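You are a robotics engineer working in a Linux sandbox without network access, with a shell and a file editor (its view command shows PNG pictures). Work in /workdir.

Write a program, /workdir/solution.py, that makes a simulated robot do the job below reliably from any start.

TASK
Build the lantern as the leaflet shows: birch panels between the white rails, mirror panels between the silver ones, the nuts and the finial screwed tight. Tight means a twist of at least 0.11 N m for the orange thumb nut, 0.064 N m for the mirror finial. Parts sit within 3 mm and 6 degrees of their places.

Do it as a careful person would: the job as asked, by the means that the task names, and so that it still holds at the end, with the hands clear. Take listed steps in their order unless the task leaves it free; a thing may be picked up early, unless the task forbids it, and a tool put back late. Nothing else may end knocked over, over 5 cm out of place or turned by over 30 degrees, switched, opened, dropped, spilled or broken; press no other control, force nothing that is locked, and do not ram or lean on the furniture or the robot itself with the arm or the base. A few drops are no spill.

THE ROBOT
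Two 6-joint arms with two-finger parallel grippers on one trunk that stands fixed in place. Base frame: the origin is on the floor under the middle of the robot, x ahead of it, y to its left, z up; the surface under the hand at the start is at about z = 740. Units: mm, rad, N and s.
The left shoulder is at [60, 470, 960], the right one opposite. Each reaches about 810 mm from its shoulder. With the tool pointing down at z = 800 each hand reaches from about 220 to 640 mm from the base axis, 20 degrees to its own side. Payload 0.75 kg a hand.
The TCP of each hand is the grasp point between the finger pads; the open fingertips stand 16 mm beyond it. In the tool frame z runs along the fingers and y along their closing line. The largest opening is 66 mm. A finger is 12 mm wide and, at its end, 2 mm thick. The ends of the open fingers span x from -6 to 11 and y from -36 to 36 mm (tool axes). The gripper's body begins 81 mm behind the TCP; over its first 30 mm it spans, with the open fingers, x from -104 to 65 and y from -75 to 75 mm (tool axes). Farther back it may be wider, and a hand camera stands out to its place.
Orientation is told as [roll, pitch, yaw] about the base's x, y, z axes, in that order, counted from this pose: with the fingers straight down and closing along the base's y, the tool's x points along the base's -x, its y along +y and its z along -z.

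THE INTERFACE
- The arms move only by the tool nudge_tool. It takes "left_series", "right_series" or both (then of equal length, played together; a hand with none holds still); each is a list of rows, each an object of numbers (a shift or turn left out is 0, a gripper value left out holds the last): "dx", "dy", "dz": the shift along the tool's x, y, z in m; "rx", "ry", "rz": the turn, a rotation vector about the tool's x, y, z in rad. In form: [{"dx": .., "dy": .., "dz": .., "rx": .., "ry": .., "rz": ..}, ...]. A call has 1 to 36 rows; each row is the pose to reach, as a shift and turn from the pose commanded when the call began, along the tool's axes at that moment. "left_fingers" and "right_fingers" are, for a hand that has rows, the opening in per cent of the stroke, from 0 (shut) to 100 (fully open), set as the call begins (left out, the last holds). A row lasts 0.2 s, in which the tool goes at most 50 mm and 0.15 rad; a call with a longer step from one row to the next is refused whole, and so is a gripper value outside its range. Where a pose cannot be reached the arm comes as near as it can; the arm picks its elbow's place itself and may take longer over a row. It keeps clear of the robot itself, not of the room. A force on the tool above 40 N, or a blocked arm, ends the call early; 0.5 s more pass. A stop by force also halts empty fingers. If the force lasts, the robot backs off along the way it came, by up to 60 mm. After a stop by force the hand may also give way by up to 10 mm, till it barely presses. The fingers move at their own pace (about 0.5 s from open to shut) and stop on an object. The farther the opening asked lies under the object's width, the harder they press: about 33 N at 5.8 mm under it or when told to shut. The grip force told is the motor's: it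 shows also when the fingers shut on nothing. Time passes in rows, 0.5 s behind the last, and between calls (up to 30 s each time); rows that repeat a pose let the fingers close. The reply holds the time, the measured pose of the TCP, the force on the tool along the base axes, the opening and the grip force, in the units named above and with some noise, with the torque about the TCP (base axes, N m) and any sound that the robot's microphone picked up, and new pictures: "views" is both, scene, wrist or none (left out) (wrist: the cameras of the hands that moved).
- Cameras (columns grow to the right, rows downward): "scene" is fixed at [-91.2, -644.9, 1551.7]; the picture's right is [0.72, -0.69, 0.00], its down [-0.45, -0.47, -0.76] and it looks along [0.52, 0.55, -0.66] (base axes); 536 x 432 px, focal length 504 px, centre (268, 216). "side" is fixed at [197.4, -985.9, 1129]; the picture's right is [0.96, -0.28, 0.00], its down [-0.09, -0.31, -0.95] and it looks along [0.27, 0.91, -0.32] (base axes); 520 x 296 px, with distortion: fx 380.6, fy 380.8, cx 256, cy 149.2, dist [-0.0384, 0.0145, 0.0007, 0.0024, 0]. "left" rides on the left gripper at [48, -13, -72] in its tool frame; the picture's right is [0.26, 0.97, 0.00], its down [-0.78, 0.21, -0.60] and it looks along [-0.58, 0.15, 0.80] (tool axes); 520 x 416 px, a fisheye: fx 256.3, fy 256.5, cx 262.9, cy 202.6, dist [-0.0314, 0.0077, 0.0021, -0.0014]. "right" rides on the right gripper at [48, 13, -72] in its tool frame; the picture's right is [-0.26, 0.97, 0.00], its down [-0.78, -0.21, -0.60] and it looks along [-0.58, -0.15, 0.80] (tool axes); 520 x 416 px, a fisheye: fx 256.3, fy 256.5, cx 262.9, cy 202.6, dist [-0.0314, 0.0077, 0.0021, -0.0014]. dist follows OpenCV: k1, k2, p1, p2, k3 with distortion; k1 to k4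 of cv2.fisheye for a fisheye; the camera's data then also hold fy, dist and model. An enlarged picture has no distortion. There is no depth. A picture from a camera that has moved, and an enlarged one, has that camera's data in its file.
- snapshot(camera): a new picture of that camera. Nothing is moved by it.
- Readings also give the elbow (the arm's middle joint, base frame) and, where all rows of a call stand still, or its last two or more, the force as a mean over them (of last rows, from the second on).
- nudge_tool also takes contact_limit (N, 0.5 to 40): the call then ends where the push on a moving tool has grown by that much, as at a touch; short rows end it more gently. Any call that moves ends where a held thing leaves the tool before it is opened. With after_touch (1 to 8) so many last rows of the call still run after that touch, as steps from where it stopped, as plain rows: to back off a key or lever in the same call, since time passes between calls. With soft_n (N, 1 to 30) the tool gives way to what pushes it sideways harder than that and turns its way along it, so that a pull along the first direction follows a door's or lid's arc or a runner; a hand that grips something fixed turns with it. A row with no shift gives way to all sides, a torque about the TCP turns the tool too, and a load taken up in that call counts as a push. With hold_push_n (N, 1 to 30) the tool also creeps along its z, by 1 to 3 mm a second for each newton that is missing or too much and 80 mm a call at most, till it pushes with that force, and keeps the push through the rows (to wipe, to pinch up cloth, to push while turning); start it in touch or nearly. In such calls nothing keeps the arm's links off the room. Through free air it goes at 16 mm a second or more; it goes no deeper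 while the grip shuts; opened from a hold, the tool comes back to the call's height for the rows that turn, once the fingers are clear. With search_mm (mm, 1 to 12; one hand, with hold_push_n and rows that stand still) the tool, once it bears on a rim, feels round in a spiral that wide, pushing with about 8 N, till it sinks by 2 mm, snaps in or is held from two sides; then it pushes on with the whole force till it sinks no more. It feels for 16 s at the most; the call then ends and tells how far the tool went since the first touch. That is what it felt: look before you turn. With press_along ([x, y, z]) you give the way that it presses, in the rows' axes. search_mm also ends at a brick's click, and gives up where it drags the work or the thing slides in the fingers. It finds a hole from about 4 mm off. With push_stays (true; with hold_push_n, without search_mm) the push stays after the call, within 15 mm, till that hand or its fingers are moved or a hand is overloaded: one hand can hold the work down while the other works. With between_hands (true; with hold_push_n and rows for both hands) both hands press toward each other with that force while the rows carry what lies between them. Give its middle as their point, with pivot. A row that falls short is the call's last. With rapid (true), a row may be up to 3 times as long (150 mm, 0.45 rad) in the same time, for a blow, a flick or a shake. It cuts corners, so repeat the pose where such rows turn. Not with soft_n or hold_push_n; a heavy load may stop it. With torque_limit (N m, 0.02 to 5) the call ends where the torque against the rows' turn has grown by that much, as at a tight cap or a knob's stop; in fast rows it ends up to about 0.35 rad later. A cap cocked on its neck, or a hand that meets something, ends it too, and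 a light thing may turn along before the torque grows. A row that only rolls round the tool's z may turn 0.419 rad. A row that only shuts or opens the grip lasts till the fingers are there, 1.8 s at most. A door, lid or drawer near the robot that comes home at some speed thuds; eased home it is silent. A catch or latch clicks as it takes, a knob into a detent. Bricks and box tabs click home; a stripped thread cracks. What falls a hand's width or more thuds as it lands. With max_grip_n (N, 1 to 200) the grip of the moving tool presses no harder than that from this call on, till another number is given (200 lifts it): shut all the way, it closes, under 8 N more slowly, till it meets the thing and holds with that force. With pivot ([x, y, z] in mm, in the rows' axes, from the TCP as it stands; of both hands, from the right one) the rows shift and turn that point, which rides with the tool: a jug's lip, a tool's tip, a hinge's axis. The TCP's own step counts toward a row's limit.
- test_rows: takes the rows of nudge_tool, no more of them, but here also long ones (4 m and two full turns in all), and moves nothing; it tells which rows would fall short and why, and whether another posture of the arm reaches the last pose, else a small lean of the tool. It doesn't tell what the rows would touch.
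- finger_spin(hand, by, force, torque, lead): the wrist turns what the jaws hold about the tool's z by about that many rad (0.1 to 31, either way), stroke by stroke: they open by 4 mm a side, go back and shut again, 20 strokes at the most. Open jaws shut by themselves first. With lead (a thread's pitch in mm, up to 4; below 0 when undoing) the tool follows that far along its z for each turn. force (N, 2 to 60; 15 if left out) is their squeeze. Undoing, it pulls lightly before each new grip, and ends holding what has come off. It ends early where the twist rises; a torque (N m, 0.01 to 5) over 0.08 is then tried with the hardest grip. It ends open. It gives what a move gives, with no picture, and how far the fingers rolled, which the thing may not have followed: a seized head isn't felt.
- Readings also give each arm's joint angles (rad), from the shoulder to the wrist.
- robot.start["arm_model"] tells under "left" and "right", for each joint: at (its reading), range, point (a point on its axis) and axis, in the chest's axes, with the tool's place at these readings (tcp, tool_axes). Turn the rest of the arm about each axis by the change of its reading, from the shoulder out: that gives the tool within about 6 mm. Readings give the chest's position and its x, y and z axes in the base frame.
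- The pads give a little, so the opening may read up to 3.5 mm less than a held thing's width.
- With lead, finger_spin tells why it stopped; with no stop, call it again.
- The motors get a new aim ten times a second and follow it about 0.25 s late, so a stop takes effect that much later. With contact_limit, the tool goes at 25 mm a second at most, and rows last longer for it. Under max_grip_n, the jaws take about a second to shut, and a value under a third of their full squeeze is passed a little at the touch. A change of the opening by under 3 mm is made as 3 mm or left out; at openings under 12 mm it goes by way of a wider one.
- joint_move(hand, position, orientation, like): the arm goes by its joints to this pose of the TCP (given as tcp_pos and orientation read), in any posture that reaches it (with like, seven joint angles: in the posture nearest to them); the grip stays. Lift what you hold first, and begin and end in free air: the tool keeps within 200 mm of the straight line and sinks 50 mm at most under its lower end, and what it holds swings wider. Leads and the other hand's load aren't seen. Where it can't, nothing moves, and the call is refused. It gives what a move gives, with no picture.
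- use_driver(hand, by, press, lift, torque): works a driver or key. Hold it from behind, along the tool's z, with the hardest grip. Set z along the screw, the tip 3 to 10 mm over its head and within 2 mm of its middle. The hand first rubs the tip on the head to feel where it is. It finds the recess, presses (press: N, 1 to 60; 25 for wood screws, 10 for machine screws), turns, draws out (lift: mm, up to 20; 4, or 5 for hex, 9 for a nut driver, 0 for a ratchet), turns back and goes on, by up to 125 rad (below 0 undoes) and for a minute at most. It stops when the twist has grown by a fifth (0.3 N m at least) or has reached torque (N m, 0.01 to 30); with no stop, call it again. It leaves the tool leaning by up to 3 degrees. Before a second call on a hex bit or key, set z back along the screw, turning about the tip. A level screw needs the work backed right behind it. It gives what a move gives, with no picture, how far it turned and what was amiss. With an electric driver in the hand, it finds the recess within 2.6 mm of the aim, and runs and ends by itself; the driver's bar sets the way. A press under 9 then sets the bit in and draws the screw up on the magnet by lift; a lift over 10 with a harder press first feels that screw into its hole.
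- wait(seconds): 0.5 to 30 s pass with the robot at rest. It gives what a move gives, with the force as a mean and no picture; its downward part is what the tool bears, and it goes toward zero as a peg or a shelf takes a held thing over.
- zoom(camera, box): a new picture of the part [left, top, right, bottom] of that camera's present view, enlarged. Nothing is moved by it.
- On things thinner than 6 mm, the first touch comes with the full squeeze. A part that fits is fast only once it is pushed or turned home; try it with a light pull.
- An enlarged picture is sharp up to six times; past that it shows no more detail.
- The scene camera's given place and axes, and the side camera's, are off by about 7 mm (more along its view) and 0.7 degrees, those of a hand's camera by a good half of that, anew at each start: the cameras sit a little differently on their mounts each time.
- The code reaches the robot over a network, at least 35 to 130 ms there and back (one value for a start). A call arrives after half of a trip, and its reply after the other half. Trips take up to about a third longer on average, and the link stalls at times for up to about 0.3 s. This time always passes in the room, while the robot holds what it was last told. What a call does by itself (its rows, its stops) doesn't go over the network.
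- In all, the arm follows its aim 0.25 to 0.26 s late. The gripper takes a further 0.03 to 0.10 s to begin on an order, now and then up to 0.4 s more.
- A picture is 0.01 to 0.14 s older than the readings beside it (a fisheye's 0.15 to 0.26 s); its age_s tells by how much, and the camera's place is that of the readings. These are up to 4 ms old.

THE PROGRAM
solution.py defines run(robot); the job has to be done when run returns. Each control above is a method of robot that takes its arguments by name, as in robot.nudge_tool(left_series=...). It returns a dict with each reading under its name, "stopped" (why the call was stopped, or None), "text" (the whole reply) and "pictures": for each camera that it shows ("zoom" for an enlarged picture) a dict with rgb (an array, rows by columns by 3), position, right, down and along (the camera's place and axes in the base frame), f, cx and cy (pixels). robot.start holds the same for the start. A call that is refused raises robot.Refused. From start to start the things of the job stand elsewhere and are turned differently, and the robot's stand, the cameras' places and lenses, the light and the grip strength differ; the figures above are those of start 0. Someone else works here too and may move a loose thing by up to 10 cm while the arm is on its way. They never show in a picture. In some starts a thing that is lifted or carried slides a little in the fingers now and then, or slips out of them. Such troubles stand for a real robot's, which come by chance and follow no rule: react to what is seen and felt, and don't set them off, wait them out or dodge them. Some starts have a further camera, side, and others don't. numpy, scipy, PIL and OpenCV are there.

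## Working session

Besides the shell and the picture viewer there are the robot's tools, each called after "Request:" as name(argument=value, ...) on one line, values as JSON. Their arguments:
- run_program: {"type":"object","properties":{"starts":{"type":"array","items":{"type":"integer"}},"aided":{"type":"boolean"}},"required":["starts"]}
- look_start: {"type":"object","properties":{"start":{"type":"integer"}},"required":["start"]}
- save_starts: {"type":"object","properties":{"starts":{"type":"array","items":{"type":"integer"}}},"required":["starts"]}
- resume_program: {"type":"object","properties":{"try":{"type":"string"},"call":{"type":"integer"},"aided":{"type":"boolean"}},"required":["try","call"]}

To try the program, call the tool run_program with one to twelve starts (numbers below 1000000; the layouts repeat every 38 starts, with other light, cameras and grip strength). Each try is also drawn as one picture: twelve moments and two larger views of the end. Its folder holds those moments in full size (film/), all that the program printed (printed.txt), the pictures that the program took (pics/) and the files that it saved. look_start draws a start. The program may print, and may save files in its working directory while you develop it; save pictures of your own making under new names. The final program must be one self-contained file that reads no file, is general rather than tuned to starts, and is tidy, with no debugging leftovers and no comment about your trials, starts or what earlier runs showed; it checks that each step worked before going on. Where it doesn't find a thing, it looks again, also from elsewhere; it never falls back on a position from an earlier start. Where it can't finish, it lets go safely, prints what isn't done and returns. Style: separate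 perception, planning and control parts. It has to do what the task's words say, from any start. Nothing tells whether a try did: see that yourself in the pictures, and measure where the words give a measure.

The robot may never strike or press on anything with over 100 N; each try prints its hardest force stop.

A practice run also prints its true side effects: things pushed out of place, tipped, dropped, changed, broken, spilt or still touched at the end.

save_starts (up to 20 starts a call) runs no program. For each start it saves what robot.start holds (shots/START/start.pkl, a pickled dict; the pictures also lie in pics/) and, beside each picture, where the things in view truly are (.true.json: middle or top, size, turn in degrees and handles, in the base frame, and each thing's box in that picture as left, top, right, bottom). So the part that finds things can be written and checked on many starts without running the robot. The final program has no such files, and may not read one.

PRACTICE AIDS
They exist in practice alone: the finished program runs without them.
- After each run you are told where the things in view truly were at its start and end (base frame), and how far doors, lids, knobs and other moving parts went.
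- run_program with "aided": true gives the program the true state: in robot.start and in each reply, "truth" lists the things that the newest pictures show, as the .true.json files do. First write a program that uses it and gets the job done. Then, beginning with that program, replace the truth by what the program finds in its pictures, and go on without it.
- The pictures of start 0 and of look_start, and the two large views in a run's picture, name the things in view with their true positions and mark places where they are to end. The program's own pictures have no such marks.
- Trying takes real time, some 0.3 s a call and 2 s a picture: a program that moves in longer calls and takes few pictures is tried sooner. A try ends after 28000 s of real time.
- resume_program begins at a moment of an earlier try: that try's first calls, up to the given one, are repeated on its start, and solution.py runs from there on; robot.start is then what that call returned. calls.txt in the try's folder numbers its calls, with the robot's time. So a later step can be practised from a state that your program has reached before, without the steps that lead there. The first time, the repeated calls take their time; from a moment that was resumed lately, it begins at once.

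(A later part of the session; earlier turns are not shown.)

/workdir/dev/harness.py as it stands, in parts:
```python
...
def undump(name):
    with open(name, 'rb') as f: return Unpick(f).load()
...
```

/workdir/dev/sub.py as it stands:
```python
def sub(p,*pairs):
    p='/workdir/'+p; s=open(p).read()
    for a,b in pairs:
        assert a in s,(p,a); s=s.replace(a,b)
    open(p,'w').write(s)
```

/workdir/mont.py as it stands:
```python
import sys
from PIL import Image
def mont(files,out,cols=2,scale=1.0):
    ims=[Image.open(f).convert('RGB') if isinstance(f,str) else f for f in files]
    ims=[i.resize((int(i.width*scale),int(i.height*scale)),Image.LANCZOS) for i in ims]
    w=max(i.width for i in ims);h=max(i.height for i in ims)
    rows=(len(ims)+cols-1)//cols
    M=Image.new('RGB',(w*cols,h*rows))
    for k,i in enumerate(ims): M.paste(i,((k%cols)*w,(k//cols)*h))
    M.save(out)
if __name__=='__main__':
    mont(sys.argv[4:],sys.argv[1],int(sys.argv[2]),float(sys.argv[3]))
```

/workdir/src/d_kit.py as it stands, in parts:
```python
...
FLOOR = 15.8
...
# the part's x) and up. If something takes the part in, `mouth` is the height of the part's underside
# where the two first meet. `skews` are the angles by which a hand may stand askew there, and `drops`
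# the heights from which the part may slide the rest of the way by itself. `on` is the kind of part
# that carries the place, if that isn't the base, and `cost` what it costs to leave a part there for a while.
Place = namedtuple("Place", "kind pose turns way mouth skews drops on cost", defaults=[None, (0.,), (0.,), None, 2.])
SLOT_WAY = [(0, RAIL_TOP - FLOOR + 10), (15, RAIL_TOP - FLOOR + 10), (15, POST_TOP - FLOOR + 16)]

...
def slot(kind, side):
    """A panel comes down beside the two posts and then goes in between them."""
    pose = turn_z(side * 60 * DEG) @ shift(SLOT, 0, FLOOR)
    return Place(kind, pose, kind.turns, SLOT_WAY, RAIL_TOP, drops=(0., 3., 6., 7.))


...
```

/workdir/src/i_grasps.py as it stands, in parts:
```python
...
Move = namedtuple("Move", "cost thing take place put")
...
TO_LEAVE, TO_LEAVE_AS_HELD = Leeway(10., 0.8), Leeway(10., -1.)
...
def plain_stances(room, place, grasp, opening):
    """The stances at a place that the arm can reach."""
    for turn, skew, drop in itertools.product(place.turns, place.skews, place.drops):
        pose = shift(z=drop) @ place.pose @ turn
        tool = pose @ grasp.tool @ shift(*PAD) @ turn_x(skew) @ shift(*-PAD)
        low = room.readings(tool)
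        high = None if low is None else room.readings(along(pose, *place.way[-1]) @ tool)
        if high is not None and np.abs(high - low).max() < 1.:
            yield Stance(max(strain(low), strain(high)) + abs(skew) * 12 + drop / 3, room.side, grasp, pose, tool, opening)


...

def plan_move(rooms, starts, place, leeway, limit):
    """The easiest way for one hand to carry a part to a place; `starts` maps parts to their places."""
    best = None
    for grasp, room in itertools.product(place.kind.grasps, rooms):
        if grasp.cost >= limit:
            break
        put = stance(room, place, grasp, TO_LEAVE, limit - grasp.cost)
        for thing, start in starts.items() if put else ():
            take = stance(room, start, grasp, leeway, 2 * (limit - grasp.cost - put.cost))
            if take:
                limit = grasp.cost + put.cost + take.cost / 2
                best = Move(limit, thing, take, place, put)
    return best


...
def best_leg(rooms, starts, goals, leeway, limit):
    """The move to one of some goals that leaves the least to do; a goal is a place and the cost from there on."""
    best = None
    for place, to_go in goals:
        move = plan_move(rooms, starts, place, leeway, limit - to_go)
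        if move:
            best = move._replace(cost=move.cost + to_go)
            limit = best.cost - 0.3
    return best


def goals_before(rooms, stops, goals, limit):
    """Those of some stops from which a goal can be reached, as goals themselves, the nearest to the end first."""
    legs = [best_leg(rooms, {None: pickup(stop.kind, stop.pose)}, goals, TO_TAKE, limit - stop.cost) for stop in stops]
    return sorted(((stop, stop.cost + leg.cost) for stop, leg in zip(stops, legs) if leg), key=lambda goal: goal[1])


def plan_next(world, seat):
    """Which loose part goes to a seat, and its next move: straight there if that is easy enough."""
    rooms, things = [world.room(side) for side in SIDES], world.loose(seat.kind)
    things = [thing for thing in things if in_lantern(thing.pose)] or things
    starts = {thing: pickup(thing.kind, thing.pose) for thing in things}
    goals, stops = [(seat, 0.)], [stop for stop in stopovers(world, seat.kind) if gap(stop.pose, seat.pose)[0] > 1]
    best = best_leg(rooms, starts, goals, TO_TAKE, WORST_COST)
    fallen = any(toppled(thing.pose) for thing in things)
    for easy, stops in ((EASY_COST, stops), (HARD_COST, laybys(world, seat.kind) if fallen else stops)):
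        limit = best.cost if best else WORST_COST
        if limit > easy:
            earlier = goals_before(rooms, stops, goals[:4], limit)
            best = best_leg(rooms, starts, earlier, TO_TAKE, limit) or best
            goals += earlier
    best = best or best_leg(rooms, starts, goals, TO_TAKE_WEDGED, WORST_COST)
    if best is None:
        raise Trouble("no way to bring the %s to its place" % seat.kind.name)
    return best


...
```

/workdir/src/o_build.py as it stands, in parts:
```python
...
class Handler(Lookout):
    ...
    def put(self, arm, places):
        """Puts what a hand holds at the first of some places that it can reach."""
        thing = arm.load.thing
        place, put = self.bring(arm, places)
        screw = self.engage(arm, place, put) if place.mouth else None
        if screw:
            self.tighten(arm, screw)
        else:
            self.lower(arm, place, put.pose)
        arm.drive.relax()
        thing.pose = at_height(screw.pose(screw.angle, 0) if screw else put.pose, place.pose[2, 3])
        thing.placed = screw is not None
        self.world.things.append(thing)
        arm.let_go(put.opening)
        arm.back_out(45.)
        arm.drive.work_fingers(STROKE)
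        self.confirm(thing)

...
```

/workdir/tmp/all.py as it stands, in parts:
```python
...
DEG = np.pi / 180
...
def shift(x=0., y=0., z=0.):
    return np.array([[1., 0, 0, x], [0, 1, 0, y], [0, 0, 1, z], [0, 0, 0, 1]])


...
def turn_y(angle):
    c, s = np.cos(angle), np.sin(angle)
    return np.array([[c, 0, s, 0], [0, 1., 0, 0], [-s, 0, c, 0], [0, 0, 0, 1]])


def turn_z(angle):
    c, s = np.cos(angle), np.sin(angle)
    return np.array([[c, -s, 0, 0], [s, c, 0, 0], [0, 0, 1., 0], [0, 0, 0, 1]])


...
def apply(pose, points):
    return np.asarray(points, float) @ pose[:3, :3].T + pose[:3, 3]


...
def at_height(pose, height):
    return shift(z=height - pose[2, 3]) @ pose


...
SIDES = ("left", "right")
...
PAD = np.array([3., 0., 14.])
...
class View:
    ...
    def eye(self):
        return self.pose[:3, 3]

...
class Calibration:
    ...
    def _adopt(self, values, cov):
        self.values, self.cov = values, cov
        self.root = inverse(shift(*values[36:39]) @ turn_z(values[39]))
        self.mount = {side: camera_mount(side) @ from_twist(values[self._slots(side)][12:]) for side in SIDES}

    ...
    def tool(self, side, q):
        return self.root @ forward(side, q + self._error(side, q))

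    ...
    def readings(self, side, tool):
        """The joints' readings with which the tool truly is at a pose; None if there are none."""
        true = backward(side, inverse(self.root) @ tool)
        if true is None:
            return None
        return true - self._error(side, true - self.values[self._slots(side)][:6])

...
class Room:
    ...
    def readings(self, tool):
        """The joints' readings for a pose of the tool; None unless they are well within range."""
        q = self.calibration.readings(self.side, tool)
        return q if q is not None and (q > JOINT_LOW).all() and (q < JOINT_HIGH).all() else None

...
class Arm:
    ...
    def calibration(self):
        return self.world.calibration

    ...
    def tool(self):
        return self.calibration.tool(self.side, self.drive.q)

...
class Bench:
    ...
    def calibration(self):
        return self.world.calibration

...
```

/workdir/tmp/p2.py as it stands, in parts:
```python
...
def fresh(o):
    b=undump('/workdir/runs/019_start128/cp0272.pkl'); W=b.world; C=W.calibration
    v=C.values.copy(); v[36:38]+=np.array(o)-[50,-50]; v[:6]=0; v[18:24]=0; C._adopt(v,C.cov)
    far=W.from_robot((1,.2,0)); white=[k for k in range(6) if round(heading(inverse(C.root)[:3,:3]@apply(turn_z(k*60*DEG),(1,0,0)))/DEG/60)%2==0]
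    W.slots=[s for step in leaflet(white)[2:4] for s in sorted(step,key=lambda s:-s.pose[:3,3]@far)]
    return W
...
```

```bash
cd /workdir && cat dev/harness.py dev/e14.py dev/e15.py dev/lib.py; cat tmp/p2.py tmp/p3.py; cat tmp/layouts.json | head -c 1500; cat build.sh
```

```text
# ---------------- development harness ----------------
import os, pickle, time, traceback, io, sys, json
cv2.setNumThreads(1)
np.set_printoptions(precision=2, suppress=True, linewidth=200)
START = int(os.getcwd().rsplit('start', 1)[1]) if 'start' in os.getcwd() else -1
class Dev:
    troubles = 0; most_troubles = 8; most_time = 2600; most_wall = 3 * 3600; calls = 0; t = 0.; truth = None; t0 = time.time()
def note(*a):
    Dev.troubles += a[0] == 'TROUBLE'
    with open('log.txt', 'a') as f:
        f.write('%4d %6.1f ' % (Dev.calls, Dev.t) + ' '.join('%.2f' % x if isinstance(x, (float, np.floating)) else str(x) for x in a) + '\n')
class Pick(pickle.Pickler):
    def persistent_id(s, o):
        if isinstance(o, Spy): return '@robot'
        if isinstance(o, (type, Model)) or callable(o):
            for k, v in globals().items():
                if v is o and (not isinstance(o, type) or o.__module__ == __name__): return k
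class Unpick(pickle.Unpickler):
    def persistent_load(s, k): return Dev.robot if k == '@robot' else globals()[k]
def dump(name, obj):
    with open(name, 'wb') as f: Pick(f).dump(obj)
def undump(name):
    with open(name, 'rb') as f: return Unpick(f).load()
def keep(tag, **k):
    with open('keep.pkl', 'ab') as f: Pick(f).dump(dict(k, tag=tag, call=Dev.calls))
def kept(run):
    out = []
    with open(run + '/keep.pkl', 'rb') as f:
        while f.peek(1): out.append(Unpick(f).load())
    return out
def _slim(self):
    d = dict(self.__dict__); d['rgb'] = cv2.imencode('.png', np.rint(self.rgb).clip(0, 255).astype(np.uint8), [cv2.IMWRITE_PNG_COMPRESSION, 1])[1]; return d
def _fat(self, d):
    self.__dict__.update(d); self.rgb = cv2.imdecode(d['rgb'], 1).astype(np.float32)
View.__getstate__, View.__setstate__ = _slim, _fat
View.__copy__ = lambda self: (v := object.__new__(View), v.__dict__.update(self.__dict__))[0]
class Spy:
    def __init__(s, robot):
        s.r = robot; s.start = robot.start; s.Refused = robot.Refused; Dev.robot = s; Dev.truth = robot.start.get('truth')
    def __getattr__(s, n):
        def f(**a):
            if Dev.troubles > Dev.most_troubles or Dev.t > Dev.most_time or time.time() - Dev.t0 > Dev.most_wall or os.path.exists('/workdir/tmp/abort'): raise Abort()
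            Dev.calls += 1
            r = getattr(s.r, n)(**a); Dev.t = r.get('t', Dev.t); Dev.truth = r.get('truth') or Dev.truth
            extra = [l for l in r['text'].split('\n') if not l.startswith(('stops so far', 't:', 'left_', 'right_', 'chest', 'left joints', 'right joints'))]
            if n not in ('zoom', 'snapshot') and (extra or r['stopped']): note('TEXT', n, r['stopped'], ' | '.join(extra)[:600])
            with open('calls.pkl', 'ab') as g: pickle.dump((Dev.calls, n, a, {k: v for k, v in r.items() if k not in ('pictures', 'text')}), g)
            return r
        return f
Dev.robot = None
def checkpoint(obj, name=''):
    dump('cp%04d.pkl' % Dev.calls, obj); note('CHECKPOINT', name, 'cpu', time.process_time(), 'wall', time.time() - Dev.t0)
def resumed(robot):
    if robot.start['t'] < 0.5: return None
    path = open('/workdir/tmp/resume.txt').read().strip()
    Dev.calls = int(path[-8:-4]); obj = undump(path); note('RESUMED', path)
    return obj
def truth(bench, name):
    return [(apply(bench.calibration.root, t['centre']), t) for t in Dev.truth if name in t['name']]
real_run = run
class Abort(BaseException): pass
def run(robot):
    robot = Spy(robot)
    try: main(robot)
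    except (Exception, Abort):
        note(traceback.format_exc()); print(traceback.format_exc()[-400:])
    import resource; note('END cpu', time.process_time(), 'wall', time.time() - Dev.t0, 'rss', resource.getrusage(0).ru_maxrss // 1000)
def tw(p): return to_twist(p) / [1, 1, 1, DEG, DEG, DEG]
# full runs; starts >= 380 get forced drops on the way
if START >= 380:
    Dev.most_time = 1250; Dev.most_troubles = 14
    RND = np.random.default_rng(START); old_travel = Arm.travel; LAST = [0.]
    def travel(self, q, opening=None, **options):
        if self.load and Dev.t > LAST[0] + 60 and RND.random() < 0.25:
            route = self.room().route(self.drive.goal, q, self.drive.opening, self.load)
            if route is not None:
                P = self.drive.timed(route, 220., 0.68); n = 1 + int(RND.random() * (len(P) - 1)); LAST[0] = Dev.t
                self.drive.send(P[:n]); note('DROPPED', self.load.thing.kind.name, self.held[:3, 3], n, len(P))
                self.drive.work_fingers(self.load.grasp.width + 12); self._check(self.drive.work_fingers(0.))
        return old_travel(self, q, opening, **options)
    Arm.travel = travel
def main(robot):
    b = resumed(robot)
    if b is None: return real_run(robot)
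    b.build(); b.withdraw()
# full runs; carry experiment on slip starts; forced topple on starts >= 380
def carry_test(robot):
    Dev.most_time = 1500; Dev.most_troubles = 14
    b = Builder(robot); b.persist(b.prepare, 2)
    rnd = np.random.default_rng(START)
    def step(kind):
        arm = next((arm for arm in b.arms.values() if arm.load), None)
        if arm is None:
            if not b.world.loose(kind): b.survey()
            if not b.world.loose(kind): raise Hopeless('no ' + kind.name)
            rooms = [b.world.room(side) for side in SIDES]
            starts = {t: pickup(t.kind, t.pose) for t in b.world.loose(kind)}
            for stop in stopovers(b.world, kind):
                move = plan_move(rooms, starts, stop, TO_TAKE, WORST_COST)
                if move: break
            else: raise Trouble('no move')
            note('PLAN', kind.name, move.take.side, move.cost, move.thing.pose[:3, 3], move.thing.pose[2, 2])
            arm = b.take(move)
            for side_spot in ((-60, 0, 0), (-100, -SIGN[arm.side] * 200, 0)):
                q = look_posture(arm.room(alone=True), b.world.from_robot(side_spot), 300, 0, 15 * DEG)
                if q is not None: b.go(arm, q)
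        b.put(arm, stopovers(b.world, arm.load.thing.kind))
        return True
    for kind in [NUT, ROOF, FINIAL, CANDLE, NUT, FRAME] * 8:
        try: b.persist(lambda: step(kind), 4, seat(kind, shift(z=500), 500))
        except Hopeless as e: note('HOPELESS', e)
def topple_test(robot):
    Dev.most_time = 1100; Dev.most_troubles = 14
    b = Builder(robot); b.persist(b.prepare, 2)
    for kind, height, tilt in ((CANDLE, 60, 75), (NUT, 90, 60), (FINIAL, 90, 60), (ROOF, 130, 30), (NUT, 140, 20), (FINIAL, 140, 20), (ROOF, 140, 15), (NUT, 140, 40)):
        s = next(s for s in b.todo if s.kind is kind)
        state = {'dropped': False}
        def step():
            arm = next((arm for arm in b.arms.values() if arm.load), None)
            if arm is None:
                if not b.world.loose(kind): b.survey()
                if not b.world.loose(kind): raise Hopeless('no ' + kind.name)
                rooms = [b.world.room(side) for side in SIDES]
                things = b.world.loose(kind); things = [t for t in things if not upright(t.pose)] or things
                starts = {t: pickup(t.kind, t.pose) for t in things}
                for stop in stopovers(b.world, kind):
                    move = plan_move(rooms, starts, stop, TO_TAKE, WORST_COST)
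                    if move: break
                else: raise Trouble('no move')
                note('PLAN', kind.name, move.take.side, move.cost, move.thing.pose[:3, 3], move.thing.pose[2, 2])
                arm = b.take(move)
            if not state['dropped']:
                state['dropped'] = True
                spot = stopovers(b.world, kind)[0].pose[:3, 3]
                tool = shift(*spot + [0, 0, height]) @ lean(bearing_from(arm.room(), spot), tilt * DEG)
                b.go(arm, arm.readings(tool), rest=1); note('DROPPED', kind.name, arm.held[:3, 3], arm.held[2, 2])
                arm.drive.work_fingers(arm.load.grasp.width + 12); arm._check(arm.drive.work_fingers(0.))
            b.put(arm, stopovers(b.world, kind))
            return True
        try: b.persist(step, 5, seat(kind, shift(z=500), 500))
        except Hopeless as e: note('HOPELESS', e)
def main(robot):
    b = resumed(robot)
    if b is not None:
        b.build(); b.withdraw()
    elif START in (47, 52): carry_test(robot)
    elif START >= 380: topple_test(robot)
    else: real_run(robot)
import glob,pickle,time,sys,os
SRC=''.join(open(f).read() for f in sorted(glob.glob('/workdir/src/[a-z]_*.py')))
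for a in sys.argv[1:]:
    if a.startswith('SCALE='): SRC=SRC.replace('SCALE = 1.008',a)
open('/workdir/tmp/all.py','w').write(SRC)
exec(compile(SRC,'/workdir/tmp/all.py','exec'))
np.set_printoptions(precision=2,suppress=True,linewidth=170)
from PIL import Image
sys.path.insert(0,'/workdir')
from mont import mont
def oldload(path):
    L=pickle.load(open(path+'/log.pkl','rb'))
    for e in L:
        for p in (e['reply'].get('pictures') or {}).values(): p['rgb']=cv2.imdecode(p['rgb'],1)
    return L
def draw(view,model,pose,sc=1.,im=None,col=(255,0,0),gamma=1.):
    if im is None: im=cv2.resize((255*(view.rgb/255)**gamma).clip(0,255).astype(np.uint8),None,fx=sc,fy=sc,interpolation=cv2.INTER_CUBIC)
    if model is None: return im
    E=visible_edges(model,pose,view)
    for u in (view.pixels(apply(inverse(view.pose)@pose,E[:,:3]))+.5)*sc-.5:
        cv2.circle(im,(int(u[0]*16),int(u[1]*16)),10,col,-1,cv2.LINE_AA,4)
    return im
def sheet(ims,cols=3,sc=1,out='/workdir/tmp/a.png'): mont([Image.fromarray(i) for i in ims],out,cols,sc)
exec(open('/workdir/dev/harness.py').read())
def note(*a): print(' '.join('%.2f' % x if isinstance(x, (float, np.floating)) else str(x) for x in a))
np.set_printoptions(precision=2,suppress=True,linewidth=170)
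def calls(run):
    out=[]
    with open(run+'/calls.pkl','rb') as f:
        while f.peek(1): out.append(pickle.load(f))
    return out
def replay(run):
    """(call, side, joint command path, q reading, reply, args)"""
    aim={}; out=[]; L=Link.__new__(Link)
    for n,name,a,r in calls(run):
        if name=='joint_move':
            ro,p,y=a['orientation']; s=a['hand']; aim[s]=shift(*a['position'])@turn_z(y)@turn_y(p)@turn_x(ro)@TOOL_DOWN
            L.reply=r; out.append((n,s,np.array([backward(s,aim[s])]),L.joints(s),r,a))
        if name=='nudge_tool':
            for s in SIDES:
                if s+'_series' in a and s in aim:
                    P=[aim[s]@from_twist(np.array([w[k] for k in ('dx','dy','dz','rx','ry','rz')])*[1e3,1e3,1e3,1,1,1]) for w in a[s+'_series']]
                    aim[s]=P[-1]; L.reply=r; Q=[backward(s,p) for p in P]
                    if all(q is not None for q in Q): out.append((n,s,np.array(Q),L.joints(s),r,a))
    return out
def scatter(x,y,xl,yl,title='',col=None,size=(380,260),grid=5,lines=False):
    im=np.full((size[1],size[0],3),255,np.uint8); f=lambda a,b:(int((a-xl[0])/(xl[1]-xl[0])*size[0]),int((yl[1]-b)/(yl[1]-yl[0])*size[1]))
    gx,gy=grid if isinstance(grid,tuple) else (grid,grid)
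    for g in np.arange(np.ceil(xl[0]/gx)*gx,xl[1],gx): cv2.line(im,f(g,yl[0]),f(g,yl[1]),(0,0,0) if abs(g)<1e-9 else (220,220,220))
    for g in np.arange(np.ceil(yl[0]/gy)*gy,yl[1],gy): cv2.line(im,f(xl[0],g),f(xl[1],g),(0,0,0) if abs(g)<1e-9 else (220,220,220))
    for k,(a,b) in enumerate(zip(x,y)):
        cv2.circle(im,f(a,b),2,(255,0,0) if col is None else col[k],-1)
        if lines and k: cv2.line(im,f(x[k-1],y[k-1]),f(a,b),(150,150,150))
    cv2.putText(im,title,(3,12),0,.4,(0,0,0)); cv2.rectangle(im,(0,0),(size[0]-1,size[1]-1),(0,0,0)); return im

def _balls(self,d):
    self.__dict__.update(d)
    if 'balls' not in d:
        B=[]
        for P in self.planes:
            p=self.points[(self.points@P[:,:3].T+P[:,3]).max(1)<.7]
            if not len(p): B.append([0,0,0,1e4]); continue
            m=(p.min(0)+p.max(0))/2; B.append([*m,np.linalg.norm(p-m,axis=1).max()+4])
        self.balls=np.array(B)
Solids.__setstate__=_balls
exec(open('/workdir/dev/lib.py').read())
def fresh(o):
    b=undump('/workdir/runs/019_start128/cp0272.pkl'); W=b.world; C=W.calibration
    v=C.values.copy(); v[36:38]+=np.array(o)-[50,-50]; v[:6]=0; v[18:24]=0; C._adopt(v,C.cov)
    far=W.from_robot((1,.2,0)); white=[k for k in range(6) if round(heading(inverse(C.root)[:3,:3]@apply(turn_z(k*60*DEG),(1,0,0)))/DEG/60)%2==0]
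    W.slots=[s for step in leaflet(white)[2:4] for s in sorted(step,key=lambda s:-s.pose[:3,3]@far)]
    return W
def name(W,p):
    d=inverse(W.calibration.root)[:3,:3]@p[:3,3]
    return '%d'%(int(round(heading(d)/DEG/60))%6*60) if in_lantern(p) else '(%d,%d%s)'%(*d[:2],' lying' if toppled(p) else '')
def play(W,seat):
    out=[];t0=time.time()
    for _ in range(5):
        try: m=plan_next(W,seat)
        except Trouble: out.append('FAIL'); break
        out.append('%s%d>%s[%.1f]'%(m.take.side[0],round(np.arccos(-m.put.tool[2,2])/DEG),name(W,m.place.pose),m.cost))
        m.thing.pose=at_height(m.put.pose,m.place.pose[2,3])
        if m.place is seat: m.thing.placed=True; break
    return ' '.join(out)+' %.0fs |'%(time.time()-t0)
if __name__=='__main__' and len(sys.argv)>1:
  for o in eval(sys.argv[1]):
    W=fresh(o); print(o,*[play(W,s) for s in W.slots],flush=True)
import sys; sys.argv=sys.argv[:1]
exec(open('/workdir/tmp/p2.py').read())
W=fresh((0,0))
for s in W.slots[:4]: play(W,s)
import cProfile,pstats
cProfile.run('print(play(W,W.slots[4]))','/workdir/tmp/prof'); pstats.Stats('/workdir/tmp/prof').sort_stats('cumtime').print_stats(22); print(len(MIRROR.grasps))
{"0": [[0, 0], {"battery candle": [[299.0, -51.0, 45.0]], "silver post": [[315.0, 135.0, -90.0], [315.0, 215.0, -90.0], [315.0, 295.0, -90.0], [375.0, 175.0, -90.0], [375.0, 255.0, -90.0], [375.0, 335.0, -90.0]], "birch panel": [[470.0, 145.0, -90.0], [470.0, 235.0, -90.0], [470.0, 325.0, -90.0]], "mirror panel": [[555.0, 185.0, -90.0], [555.0, 275.0, -90.0], [555.0, 365.0, -90.0]], "top frame": [[461.0, -408.0, 102.0]], "lantern roof": [[504.0, -227.0, -132.0]], "orange thumb nut": [[315.0, -255.0, -90.0]]}], "1": [[0, -50], {"battery candle": [[574.0, -39.0, -161.0]], "silver post": [[315.0, 85.0, -90.0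], [315.0, 165.0, -90.0], [315.0, 245.0, -90.0], [375.0, 125.0, -90.0], [375.0, 205.0, -90.0], [375.0, 285.0, -90.0]], "birch panel": [[470.0, 95.0, -90.0], [470.0, 185.0, -90.0], [470.0, 275.0, -90.0]], "mirror panel": [[555.0, 135.0, -90.0], [555.0, 225.0, -90.0], [555.0, 315.0, -90.0]], "top frame": [[498.0, -470.0, 15.0]], "lantern roof": [[478.0, -236.0, -170.0]], "orange thumb nut": [[315.0, -305.0, -90.0]]}], "2": [[50, 0], {"battery candle": [[456.0, -163.0, 77.0]], "silver post": [[365.0, 135.0, -90.0], [365.0, 215.0, -90.0], [365.0, 295.0, -90.0], [425.0, 175.0, -90.0], [425.0, 255.0, -90.0], [425.0, 335.0, -90.0]], "birch panel": [[520.0, 145.0, -90.0], [520.0, 235.0, -90.0], [520.0, 325.0, -90.0]], "mirror panel": [[605.0, 185.0, -90.0], [605.0, 275.0, -90.0], [605.0, 365.0, -90.0]], "top frame": [[565.0, -422.0, 99.0]], "lantern roof": [[578.0, -230.0, -32.0]], "#!/bin/bash
cd /workdir; cat src/[a-z]_*.py dev/harness.py dev/$1.py > solution.py; python3 -m pyflakes solution.py 2>/dev/null | head; python3 -c "exec(open('solution.py').read())"
```

```bash
cd /workdir && python3 - <<'E'
exec(open('/workdir/dev/sub.py').read())
sub('src/i_grasps.py',
('''def plan_move(rooms, starts, place, leeway, limit):
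    """The easiest way for one hand to carry a part to a place; `starts` maps parts to their places."""
    best = None
    for grasp, room in itertools.product(place.kind.grasps, rooms):
        if grasp.cost >= limit:
            break
        put = stance(room, place, grasp, TO_LEAVE, limit - grasp.cost)
        for thing, start in starts.items() if put else ():
            take = stance(room, start, grasp, leeway, 2 * (limit - grasp.cost - put.cost))
            if take:
                limit = grasp.cost + put.cost + take.cost / 2
                best = Move(limit, thing, take, place, put)
    return best
''','''class Goal:
    """A place to bring a part to, with the cost from there on and the stances that were worked out for it."""

    def __init__(self, place, to_go=0.):
        self.place, self.to_go, self.stances = place, to_go, {}

    def stance(self, room, index, limit):
        """The stance for leaving a part here with the grasp of an index, if there is one under a limit."""
        tried, put = self.stances.get((room.side, index), (0., None))
        if put is None and tried < limit:
            put = stance(room, self.place, self.place.kind.grasps[index], TO_LEAVE, limit)
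            self.stances[room.side, index] = limit, put
        return put if put and put.cost < limit else None


def plan_move(rooms, starts, goal, leeway, limit):
    """The easiest way for one hand to carry a part to a goal; `starts` maps parts to their places."""
    best = None
    for (index, grasp), room in itertools.product(enumerate(goal.place.kind.grasps), rooms):
        spent = goal.to_go + grasp.cost
        put = goal.stance(room, index, limit - spent)
        for thing, start in starts.items() if put else ():
            take = stance(room, start, grasp, leeway, 2 * (limit - spent - put.cost))
            if take:
                limit = spent + put.cost + take.cost / 2
                best = Move(limit, thing, take, goal.place, put)
    return best
'''),
('''    """The move to one of some goals that leaves the least to do; a goal is a place and the cost from there on."""
    best = None
    for place, to_go in goals:
        move = plan_move(rooms, starts, place, leeway, limit - to_go)
        if move:
            best = move._replace(cost=move.cost + to_go)
            limit = best.cost - 0.3
    return best
''','''    """The move to one of some goals that leaves the least to do."""
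    best = None
    for goal in goals:
        best = plan_move(rooms, starts, goal, leeway, best.cost - 0.3 if best else limit) or best
    return best
'''),
('''    return sorted(((stop, stop.cost + leg.cost) for stop, leg in zip(stops, legs) if leg), key=lambda goal: goal[1])
''','''    goals = [Goal(stop, stop.cost + leg.cost) for stop, leg in zip(stops, legs) if leg]
    return sorted(goals, key=lambda goal: goal.to_go)
'''),
("goals, stops = [(seat, 0.)], ","goals, stops = [Goal(seat)], "))
E
time python3 tmp/p3.py 2>&1 | head -40
```

```text
l20>180[3.6] r20>300[2.1] 9s |
Mon Dec 28 12:25:26 2026    /workdir/tmp/prof

         2800668 function calls in 8.539 seconds

   Ordered by: cumulative time
   List reduced from 131 to 22 due to restriction <22>

   ncalls  tottime  percall  cumtime  percall filename:lineno(function)
        1    0.000    0.000    8.541    8.541 {built-in method builtins.exec}
        1    0.000    0.000    8.541    8.541 <string>:1(<module>)
        1    0.000    0.000    8.541    8.541 <string>:11(play)
        2    0.000    0.000    8.540    4.270 /workdir/tmp/all.py:1616(plan_next)
       21    0.000    0.000    8.497    0.405 /workdir/tmp/all.py:1601(best_leg)
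       19    0.012    0.001    8.497    0.447 /workdir/tmp/all.py:1527(plan_move)
     2649    0.031    0.000    8.470    0.003 /workdir/tmp/all.py:1491(stance)
     7752    0.009    0.000    6.240    0.001 /workdir/tmp/all.py:1518(stance)
     1886    0.048    0.000    6.231    0.003 /workdir/tmp/all.py:1449(least_gap)
     6513    0.096    0.000    5.259    0.001 /workdir/tmp/all.py:1304(clearance)
     6513    1.399    0.000    3.656    0.001 /workdir/tmp/all.py:1299(_distance)
     2654    0.009    0.000    2.218    0.001 {built-in method builtins.sorted}
     4432    0.337    0.000    2.169    0.000 /workdir/tmp/all.py:1460(plain_stances)
    60639    1.613    0.000    1.613    0.000 {method 'reduce' of 'numpy.ufunc' objects}
    25978    0.027    0.000    1.450    0.000 /workdir/tmp/all.py:1294(readings)
    25978    0.074    0.000    1.395    0.000 /workdir/tmp/all.py:846(readings)
        3    0.000    0.000    1.391    0.464 /workdir/tmp/all.py:1609(goals_before)
    15687    0.016    0.000    1.326    0.000 {method 'all' of 'numpy.ndarray' objects}
     5663    0.388    0.000    0.895    0.000 /workdir/tmp/all.py:164(distance)
    26508    0.154    0.000    0.819    0.000 /workdir/tmp/all.py:157(at)
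     6513    0.036    0.000    0.731    0.000 /workdir/tmp/all.py:283(fingers)


204
real	0m11.237s
user	0m17.101s
sys	0m0.093s
```

```bash
cd /workdir && export OMP_NUM_THREADS=1 OPENBLAS_NUM_THREADS=1; (timeout 550 python3 tmp/p2.py "[(50,-50),(50,0),(100,0),(100,150),(-50,150),(0,150)]" > tmp/o1.txt 2>&1 &) ; timeout 550 python3 tmp/p2.py "[(100,50),(100,100),(-50,-50),(-50,0),(50,150),(0,50)]" > tmp/o2.txt 2>&1; sleep 5; cat tmp/o1.txt tmp/o2.txt
```

```text
(100, 50) l55>0[8.7] 0s | l20>120[2.1] 0s | l30>240[2.5] 0s | l30>60[3.0] 0s | l20>180[8.9] r40>300[5.8] 5s | l20>180[2.9] 0s |
(100, 100) l40>0[5.3] 0s | l10>120[0.9] 0s | l30>240[1.7] 0s | l20>60[2.1] 0s | l20>180[10.3] r50>300[7.6] 4s | l20>180[2.1] 0s |
(-50, -50) l30>0[3.2] 1s | l10>120[1.7] 0s | l30>240[2.8] 1s | l20>60[1.1] 0s | l20>180[3.1] r10>300[1.8] 15s | l20>180[0.8] 0s |
(-50, 0) l20>0[1.6] 0s | l10>120[0.6] 0s | l20>240[1.6] 0s | l10>60[0.4] 0s | l10>180[2.7] r10>300[1.8] 20s | l10>180[0.4] 0s |
(50, 150) l20>0[1.2] 0s | l10>120[0.6] 0s | l10>240[0.4] 0s | l10>60[0.3] 0s | l20>300[2.2] 0s | l10>180[0.5] 0s |
(0, 50) l20>0[1.7] 0s | l10>120[0.6] 0s | l20>240[1.1] 0s | l10>60[0.4] 0s | l10>180[4.1] r20>300[3.0] 9s | l10>180[0.5] 0s |
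```

```bash
cd /workdir && sleep 45; cat tmp/o1.txt; ps aux | grep p2.py | head -3
```

```text
(50, -50) l50>240[11.0] r30>0[4.9] 38s | l50>240[8.4] r20>120[2.5] 47s | l50>240[5.2] 2s | l30>60[3.2] 0s | l30>180[5.6] r20>300[2.1] 4s | l30>180[3.3] 1s |
(50, 0) l50>0[5.7] 1s | l20>120[2.5] 0s | l30>240[2.9] 1s | l20>60[2.0] 0s | l20>180[5.0] r20>300[2.8] 5s | l20>180[1.9] 0s |
agent     8721  0.0  0.0   7696  3244 ?        S    12:25   0:00 timeout 550 python3 tmp/p2.py [(50,-50),(50,0),(100,0),(100,150),(-50,150),(0,150)]
agent     8744  0.0  0.0   4320  2648 ?        S    12:27   0:00 grep p2.py
```

```bash
cd /workdir && cat tmp/o1.txt; cat tmp/v1.py tmp/f1.py tmp/s4.py; ls runs | tr '\n' ' '; df -h /workdir | tail -1
```

```text
(50, -50) l50>240[11.0] r30>0[4.9] 38s | l50>240[8.4] r20>120[2.5] 47s | l50>240[5.2] 2s | l30>60[3.2] 0s | l30>180[5.6] r20>300[2.1] 4s | l30>180[3.3] 1s |
(50, 0) l50>0[5.7] 1s | l20>120[2.5] 0s | l30>240[2.9] 1s | l20>60[2.0] 0s | l20>180[5.0] r20>300[2.8] 5s | l20>180[1.9] 0s |
(100, 0) FAIL 1s | l40>240[10.2] r40>120[5.5] 31s | l40>240[4.0] 0s | l30>60[4.0] 0s | l30>180[8.5] r30>300[4.0] 3s | l30>180[4.2] 1s |
(100, 150) l30>0[3.5] 0s | l10>120[0.6] 0s | l20>240[1.0] 0s | l20>60[1.8] 0s | l50>300[8.5] 1s | l10>180[1.7] 0s |
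(-50, 150) l10>0[0.5] 0s | l10>120[0.6] 0s | l10>240[0.5] 0s | l10>60[0.4] 0s | l10>300[0.6] 0s | l10>180[0.5] 0s |
(0, 150) l10>0[0.5] 0s | l10>120[0.6] 0s | l10>240[0.4] 0s | l10>60[0.3] 0s | l10>300[1.0] 0s | l10>180[0.5] 0s |
exec(open('/workdir/dev/lib.py').read())
run,tags,lo,hi=sys.argv[1],sys.argv[2].split(','),int(sys.argv[3]),int(sys.argv[4])
ims=[]
for e in kept('/workdir/runs/'+run):
    if e['tag'] in tags and lo<=e['call']<=hi:
        for v in e['views']:
            sc=400/v.rgb.shape[1]
            im=draw(v,e['kind'],e['guess'],sc,col=(0,255,255),gamma=.7); im=draw(v,e['kind'],e['pose'],sc,im=im)
            cv2.putText(im,'%d %s %s'%(e['call'],e['tag'],v.side),(3,12),0,.45,(255,255,0)); ims.append(im)
sheet(ims[:12],4)
exec(open('/workdir/dev/lib.py').read())
import resource
run=sys.argv[1]; want=[int(a) for a in sys.argv[2].split(',')]
def stream(run):
    with open(run+'/keep.pkl','rb') as f:
        while f.peek(1):
            try: yield Unpick(f).load()
            except Exception: return
for e in stream('/workdir/runs/'+run):
    if e['tag']=='stock' and e['call'] in want:
        t0=time.time(); w=World(None); w.things=e['things']; R=e['root']
        print('==',e['call'],len(e['views']),{k.name:v for k,v in e['wanted'].items()})
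        among=[v.among(w.parts()) for v in e['views']]
        taken=Solids.join([w.parts(),Solids.of([Lookout.OFF_TABLE@R[:3,:3].T])])
        levels=None if len(sys.argv)>3 else FALL_LEVELS+(FRAME_TOP,)*len(w.placed(FRAME))
        T=find_things(among,e['region'],e['wanted'],taken,levels)
        for k,p in T: print('GOT',k.name,apply(inverse(R),apply(p,(0,0,k.height/2))),p[:3,2],p[:3,3])
        print('time',time.time()-t0,resource.getrusage(0).ru_maxrss//1000)
import glob,re,sys,numpy as np
for d in sorted(glob.glob('/workdir/runs/018_*')+glob.glob('/workdir/runs/019_start*')):
    L=open(d+'/log.txt').read().split('\n'); out=[]; first=False
    for l in L:
        if ' gripped ' in l: first=True
        if 'left the tool' in l: out.append('OUT')
        m=re.search(r' held (\w+).*?\[(.*?)\] \[(.*?)\]',l)
        if m:
            v=np.array(m.group(2).split(),float); r=np.array(m.group(3).split(),float)
            big=np.linalg.norm(v)>4.5 or np.abs(r[:2]).max()>4
            if first or big: out.append(('' if first else '+')+m.group(1)[0]+('(%.0f,%.0f|%.0f)'%(np.hypot(*v[:2]),v[2],np.abs(r[:2]).max()) if big else ''))
            first=False
    print(d[-12:],' '.join(out))
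002_start0 003_start0 004_start0 004_start38 005_start0 005_start14 005_start3 005_start5 006_start0 007_start0 007_start14 007_start3 007_start5 008_start0 008_start114 008_start38 008_start76 009_start0 009_start114 009_start38 009_start76 010_start0 010_start114 010_start38 010_start76 011_start0 011_start1 011_start3 011_start9 012_start0 012_start1 012_start2 012_start3 013_start38 013_start40 013_start41 013_start45 013_start47 013_start52 014_start45 015_start0 015_start114 015_start38 015_start76 016_start0 016_start40 016_start43 016_start56 016_start77 017_start0 018_start117 018_start119 018_start127 018_start132 018_start382 018_start384 018_start386 018_start390 018_start47 018_start52 019_start115 019_start117 019_start119 019_start120 019_start121 019_start122 019_start125 019_start128 019_start129 019_start392 019_start47 019_start52 /dev/vda        252G  6.9G   75G   9% /
```

View /workdir/start0/pics/000_scene.png

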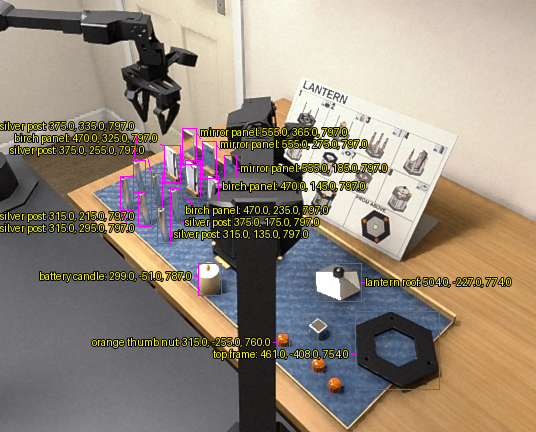

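```bash
cd /workdir && grep -E "PLAN|PECK birch|placed birch|TROUBLE" runs/018_start132/log.txt | sed -n 8,26p; python3 - <<'E'
exec(open('/workdir/dev/lib.py').read())
for d in sorted(glob.glob('runs/019_*')+glob.glob('runs/018_start1*')):
    f=sorted(glob.glob(d+'/cp*.pkl'))[-1]
    try: b=undump(f)
    except Exception as e: print(d,e); continue
    v=b.world.calibration.values
    print(d[-12:],(v[:6]*1e3).round(),(v[18:24]*1e3).round(),v[36:39].round(1),(v[39]/DEG).round(1))
E
python3 tmp/s4.py
```

```text
 285  461.9 PLAN birch panel left 15.79 20.00 False [-67.22 117.07   0.  ] 0.00
 308  511.0 placed birch panel 0.71 240 [ 0.18 -0.42 -1.32  0.16 -0.09 -0.03] [0.4  0.45 0.47]
 308  511.0 PLAN birch panel right 15.25 60.00 True [ 28.2  -48.84  15.8 ] 0.00
 333  563.4 PECK birch panel (0, 0) [ 0.57 -1.66  2.2 ] [ 1.14  0.83 -0.2 ]
 345  575.1 PECK birch panel (0, 0) [-0.13  0.96 -5.8 ] [ 1.01 -0.44 -0.13]
 352  581.5 placed birch panel 0.93 126 [ 0.56  0.26  0.17 -0.11 -0.2   0.05] [0.31 0.26 0.22]
 352  581.5 PLAN birch panel left 4.17 20.00 False [-66.97 117.22   0.  ] 0.00
 376  624.5 placed birch panel 0.72 240 [ 0.96 -0.16 -1.28  0.12  0.85  0.37] [0.43 0.46 0.47]
 376  624.5 PLAN birch panel right 3.58 40.00 True [28.2  48.84 15.8 ] 0.00
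 379  635.7 TROUBLE the birch panel isn't where it was
 391  650.6 PLAN birch panel right 3.52 40.00 True [28.2  48.84 15.8 ] 0.00
 393  667.3 TROUBLE the birch panel isn't where it was
 405  682.0 PLAN birch panel left 4.36 20.00 False [ 24.17 169.31   0.  ] 0.00
 429  745.0 placed birch panel 0.12 240 [-4.48 -1.27 12.04  1.63 -0.47 -0.93] [0.59 0.55 1.  ]
 438  759.3 PLAN birch panel right 3.52 40.00 True [28.2  48.84 15.8 ] 0.00
 456  803.4 PECK birch panel (0, 0) [-0.91  0.43 -2.74] [-0.73 -0.43  0.02]
 463  809.9 placed birch panel 0.70 161 [-0.18  0.98 -0.22 -0.14 -0.26  0.1 ] [0.27 0.15 0.15]
 463  809.9 PLAN birch panel left 7.83 55.00 False [-157.88   65.75    0.  ] 0.00
 486  881.0 placed birch panel 0.75 226 [-0.37 -0.85 -0.4   0.15  0.4  -0.2 ] [0.42 0.47 0.44]
018_start117 [ 17.  15. -20. -44.  33. -35.] [ 21.   5.   0. -56.   7.  59.] [438.3 133.9 749.8] 60.2
018_start119 [ 21.  17. -14. -36.  -8.  32.] [  27.   16.   -9. -101.   17.   -7.] [540.4  30.6 750.2] 59.7
018_start127 [  9.   6.  -6. -10. -27. -67.] [-22.  -9.  14.  40. -19.  69.] [494.  -16.8 750.4] 59.5
018_start132 [ -1.  -5.   1.  -5.  -5. -23.] [ -4.   2. -11.  21.  -3.  21.] [540.5 -13.  750.5] 60.5
019_start115 [-36.   0.  -5. 107. -15. -31.] [-29. -12.   8.  46. -10.   5.] [446.5 -69.9 751.2] 59.6
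019_start117 [ 18.  10. -18. -43.  32. -31.] [ 23.   3.   2. -57.   8.  60.] [436.2 134.  750.5] 58.3
019_start119 [ 23.   9. -13. -36.  -8.  34.] [  28.    5.    4. -102.   14.   -6.] [539.4  31.4 751.4] 59.3
019_start120 [  4.   5. -10.  23. -21.  12.] [ -1.  -2.   5. -34.   8. -26.] [492.  -20.6 750.1] 57.2
019_start121 [-11. -11.  12.  23.  21.  29.] [-0. 11. -9. -5. 40. 19.] [435.4  85.9 751.6] 60.3
019_start122 [ -3.   1.  -5.  36. -19.  19.] [-15.   3.  -7.  10.  38.  44.] [439.6 -70.4 751.1] 59.6
019_start125 [-4.  8. -8.  4. 24. 29.] [ 23.  20.  -9. -69.  12.  63.] [488.1  84.5 750.3] 59.1
019_start128 [ 21.   9. -10. -69.  -3.  23.] [ 11.   2.  -0. -18. -28. -19.] [492.7 -62.5 750.5] 58.2
019_start129 [-34. -11.  17.  30.  24.  74.] [ 32.   2.   6. -34. -57. -12.] [490.7  42.8 750.8] 61.4
019_start392 [-20.   6.  -1.  35.   0. -67.] [ 10.   8.  -4. -19. -24. -33.] [444.3 -13.7 748.6] 60.4
/019_start47 [ 13.   1.   3. -45.  -3. -25.] [-9.  4. -0. 19. 10. -6.] [389.6  36.3 751.8] 59.8
/019_start52 [ 20.  11. -10. -67.  -2.  23.] [ 10.   4.  -1. -19. -27. -20.] [494.  -63.1 750.9] 60.3
018_start117 c p p p p p +p(15,4|11) p b b b(2,-12|1) m +m(3,-4|2) m
018_start119 c
018_start127 c p p p p p p b b b m m m m f n n n r f
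018_start132 c p p(4,-1|3) p p(3,-7|1) p p b b(6,0|1) b b b b b m m m m f n n n r f
018_start382 c p p p p p p
018_start384 c c p p p p p
018_start386 
018_start390 c p p p p p
/018_start47 c p p p +p(6,0|5) p p p +p(6,0|4) b b b(3,-13|3) m m(2,-12|2) m m(0,-11|1) OUT f n n n r f
/018_start52 c p p p p(1,-5|2) p p b b b b +b(1,-5|1) b
019_start115 OUT
019_start117 c p p p p p p b b b b m m m f n(0,-5|5) n n r f f(1,0|5)
019_start119 c c p p p p p p b b b m m m m f n n n n r f f
019_start120 c p p p p p p b b b m m m m f n n n r f
019_start121 c p p p p p p b b b m m m f n n n n r f f
019_start122 c p p p p p p b b b b
019_start125 c p p p p p p b b b m m(4,2|2) m m f n n n n r f f(1,-5|1)
019_start128 c p p p p p p b b b b b b b b m m m m m m f n n n r f
019_start129 c c p p p p(2,-12|0) p(0,-8|1) p b b b m(0,-6|0) m m m +m(3,-3|2) m
019_start392 c n f n f
/019_start47 n f c n n f c n
/019_start52 n f c n n f c n
```

```bash
cd /workdir && python3 - <<'E'
exec(open('/workdir/dev/sub.py').read())
sub('src/d_kit.py',
('''# where the two first meet. `skews` are the angles by which a hand may stand askew there, and `drops`
# the heights from which the part may slide the rest of the way by itself. `on` is the kind of part
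# that carries the place, if that isn't the base, and `cost` what it costs to leave a part there for a while.
Place = namedtuple("Place", "kind pose turns way mouth skews drops on cost", defaults=[None, (0.,), (0.,), None, 2.])
''','''# where the two first meet. `skews` are the angles by which a hand may stand askew there, and `slacks`
# the poses, each with a cost, from which the part slides home by itself. `on` is the kind of part that
# carries the place, if that isn't the base, and `cost` what it costs to leave a part there for a while.
Place = namedtuple("Place", "kind pose turns way mouth skews slacks on cost",
                   defaults=[None, (0.,), [(np.eye(4), 0.)], None, 2.])
SLOT_SLACKS = [(shift(z=rise) @ turn_z(yaw * DEG) @ turn_y(-inward * DEG), rise / 3 + inward)
               for rise, inward, yaw in ((0, 0, 0), (3, 0, 0), (6, 0, 0), (5, 1.5, 1), (5, 1.5, -1),
                                         (6, 3, 2), (6, 3, -2), (7, 4, 3), (7, 4, -3))]
'''),
("RAIL_TOP, drops=(0., 3., 6., 7.))","RAIL_TOP, slacks=SLOT_SLACKS)"))
sub('src/i_grasps.py',
('''    for turn, skew, drop in itertools.product(place.turns, place.skews, place.drops):
        pose = shift(z=drop) @ place.pose @ turn
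''','''    for turn, skew, (slack, cost) in itertools.product(place.turns, place.skews, place.slacks):
        pose = place.pose @ slack @ turn
'''),
("abs(skew) * 12 + drop / 3,","abs(skew) * 12 + cost,"))
sub('src/o_build.py',
("thing.pose = at_height(screw.pose(screw.angle, 0) if screw else put.pose, place.pose[2, 3])","thing.pose = screw.pose(screw.angle, 0) if screw else place.pose"))
E
sed -i 's/m.thing.pose=at_height(m.put.pose,m.place.pose\[2,3\])/m.thing.pose=m.place.pose/' tmp/p2.py
cat > tmp/p4.py <<'E'
import sys; sys.argv=sys.argv[:1]
exec(open('/workdir/tmp/p2.py').read())
for o in [(100,0),(100,-50),(100,50)]:
  for d1,d2 in [(0,0),(-15,15),(-25,20),(15,-15),(-15,-15)]:
    W=fresh(o); C=W.calibration; v=C.values.copy(); v[[1,19]]=d1*1e-3; v[[2,20]]=d2*1e-3; C._adopt(v,C.cov)
    s=W.slots[0]; best=None
    for side in SIDES:
        room=W.room(side)
        for g in s.kind.grasps:
            p=stance(room,s,g,TO_LEAVE,(best[0] if best else 36)-g.cost)
            if p: best=(p.cost+g.cost,side,p,room.readings(p.tool))
    if best: print(o,d1,d2,round(best[0],1),best[1],'tilt',round(np.arccos(-best[2].tool[2,2])/DEG),'pad',apply(best[2].grasp.tool,PAD),'rise',round(best[2].pose[2,3]-FLOOR),'lean',round(np.arccos(min(1,best[2].pose[2,2]))/DEG,1),best[3][1:3].round(3))
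    else: print(o,d1,d2,None)
E
OMP_NUM_THREADS=1 python3 tmp/p4.py
```

```text
(100, 0) 0 0 14.0 left tilt 55 pad [ 0.  0. 89.] rise 7 lean 4.0 [1.19 0.48]
(100, 0) -15 15 14.4 left tilt 60 pad [ 0.  0. 89.] rise 7 lean 4.0 [1.18 0.57]
(100, 0) -25 20 14.6 left tilt 60 pad [ 0.  0. 89.] rise 7 lean 4.0 [1.19 0.57]
(100, 0) 15 -15 13.6 left tilt 55 pad [ 0.  0. 89.] rise 7 lean 4.0 [1.18 0.5 ]
(100, 0) -15 -15 14.3 left tilt 60 pad [ 0.  0. 89.] rise 7 lean 4.0 [1.18 0.6 ]
(100, -50) 0 0 6.8 right tilt 50 pad [ 0.  0. 89.] rise 0 lean 0.0 [1.15 0.53]
(100, -50) -15 15 7.1 right tilt 50 pad [ 0.  0. 89.] rise 0 lean 0.0 [1.17 0.51]
(100, -50) -25 20 7.4 right tilt 50 pad [ 0.  0. 89.] rise 0 lean 0.0 [1.18 0.51]
(100, -50) 15 -15 6.5 right tilt 50 pad [ 0.  0. 89.] rise 0 lean 0.0 [1.14 0.54]
(100, -50) -15 -15 7.1 right tilt 50 pad [ 0.  0. 89.] rise 0 lean 0.0 [1.17 0.54]
(100, 50) 0 0 8.3 left tilt 55 pad [ 0.  0. 89.] rise 3 lean 0.0 [1.16 0.56]
(100, 50) -15 15 8.7 left tilt 55 pad [ 0.  0. 89.] rise 3 lean 0.0 [1.18 0.54]
(100, 50) -25 20 8.9 left tilt 55 pad [ 0.  0. 89.] rise 3 lean 0.0 [1.19 0.54]
(100, 50) 15 -15 8.0 left tilt 55 pad [ 0.  0. 89.] rise 3 lean 0.0 [1.15 0.57]
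(100, 50) -15 -15 8.6 left tilt 55 pad [ 0.  0. 89.] rise 3 lean 0.0 [1.18 0.57]
```

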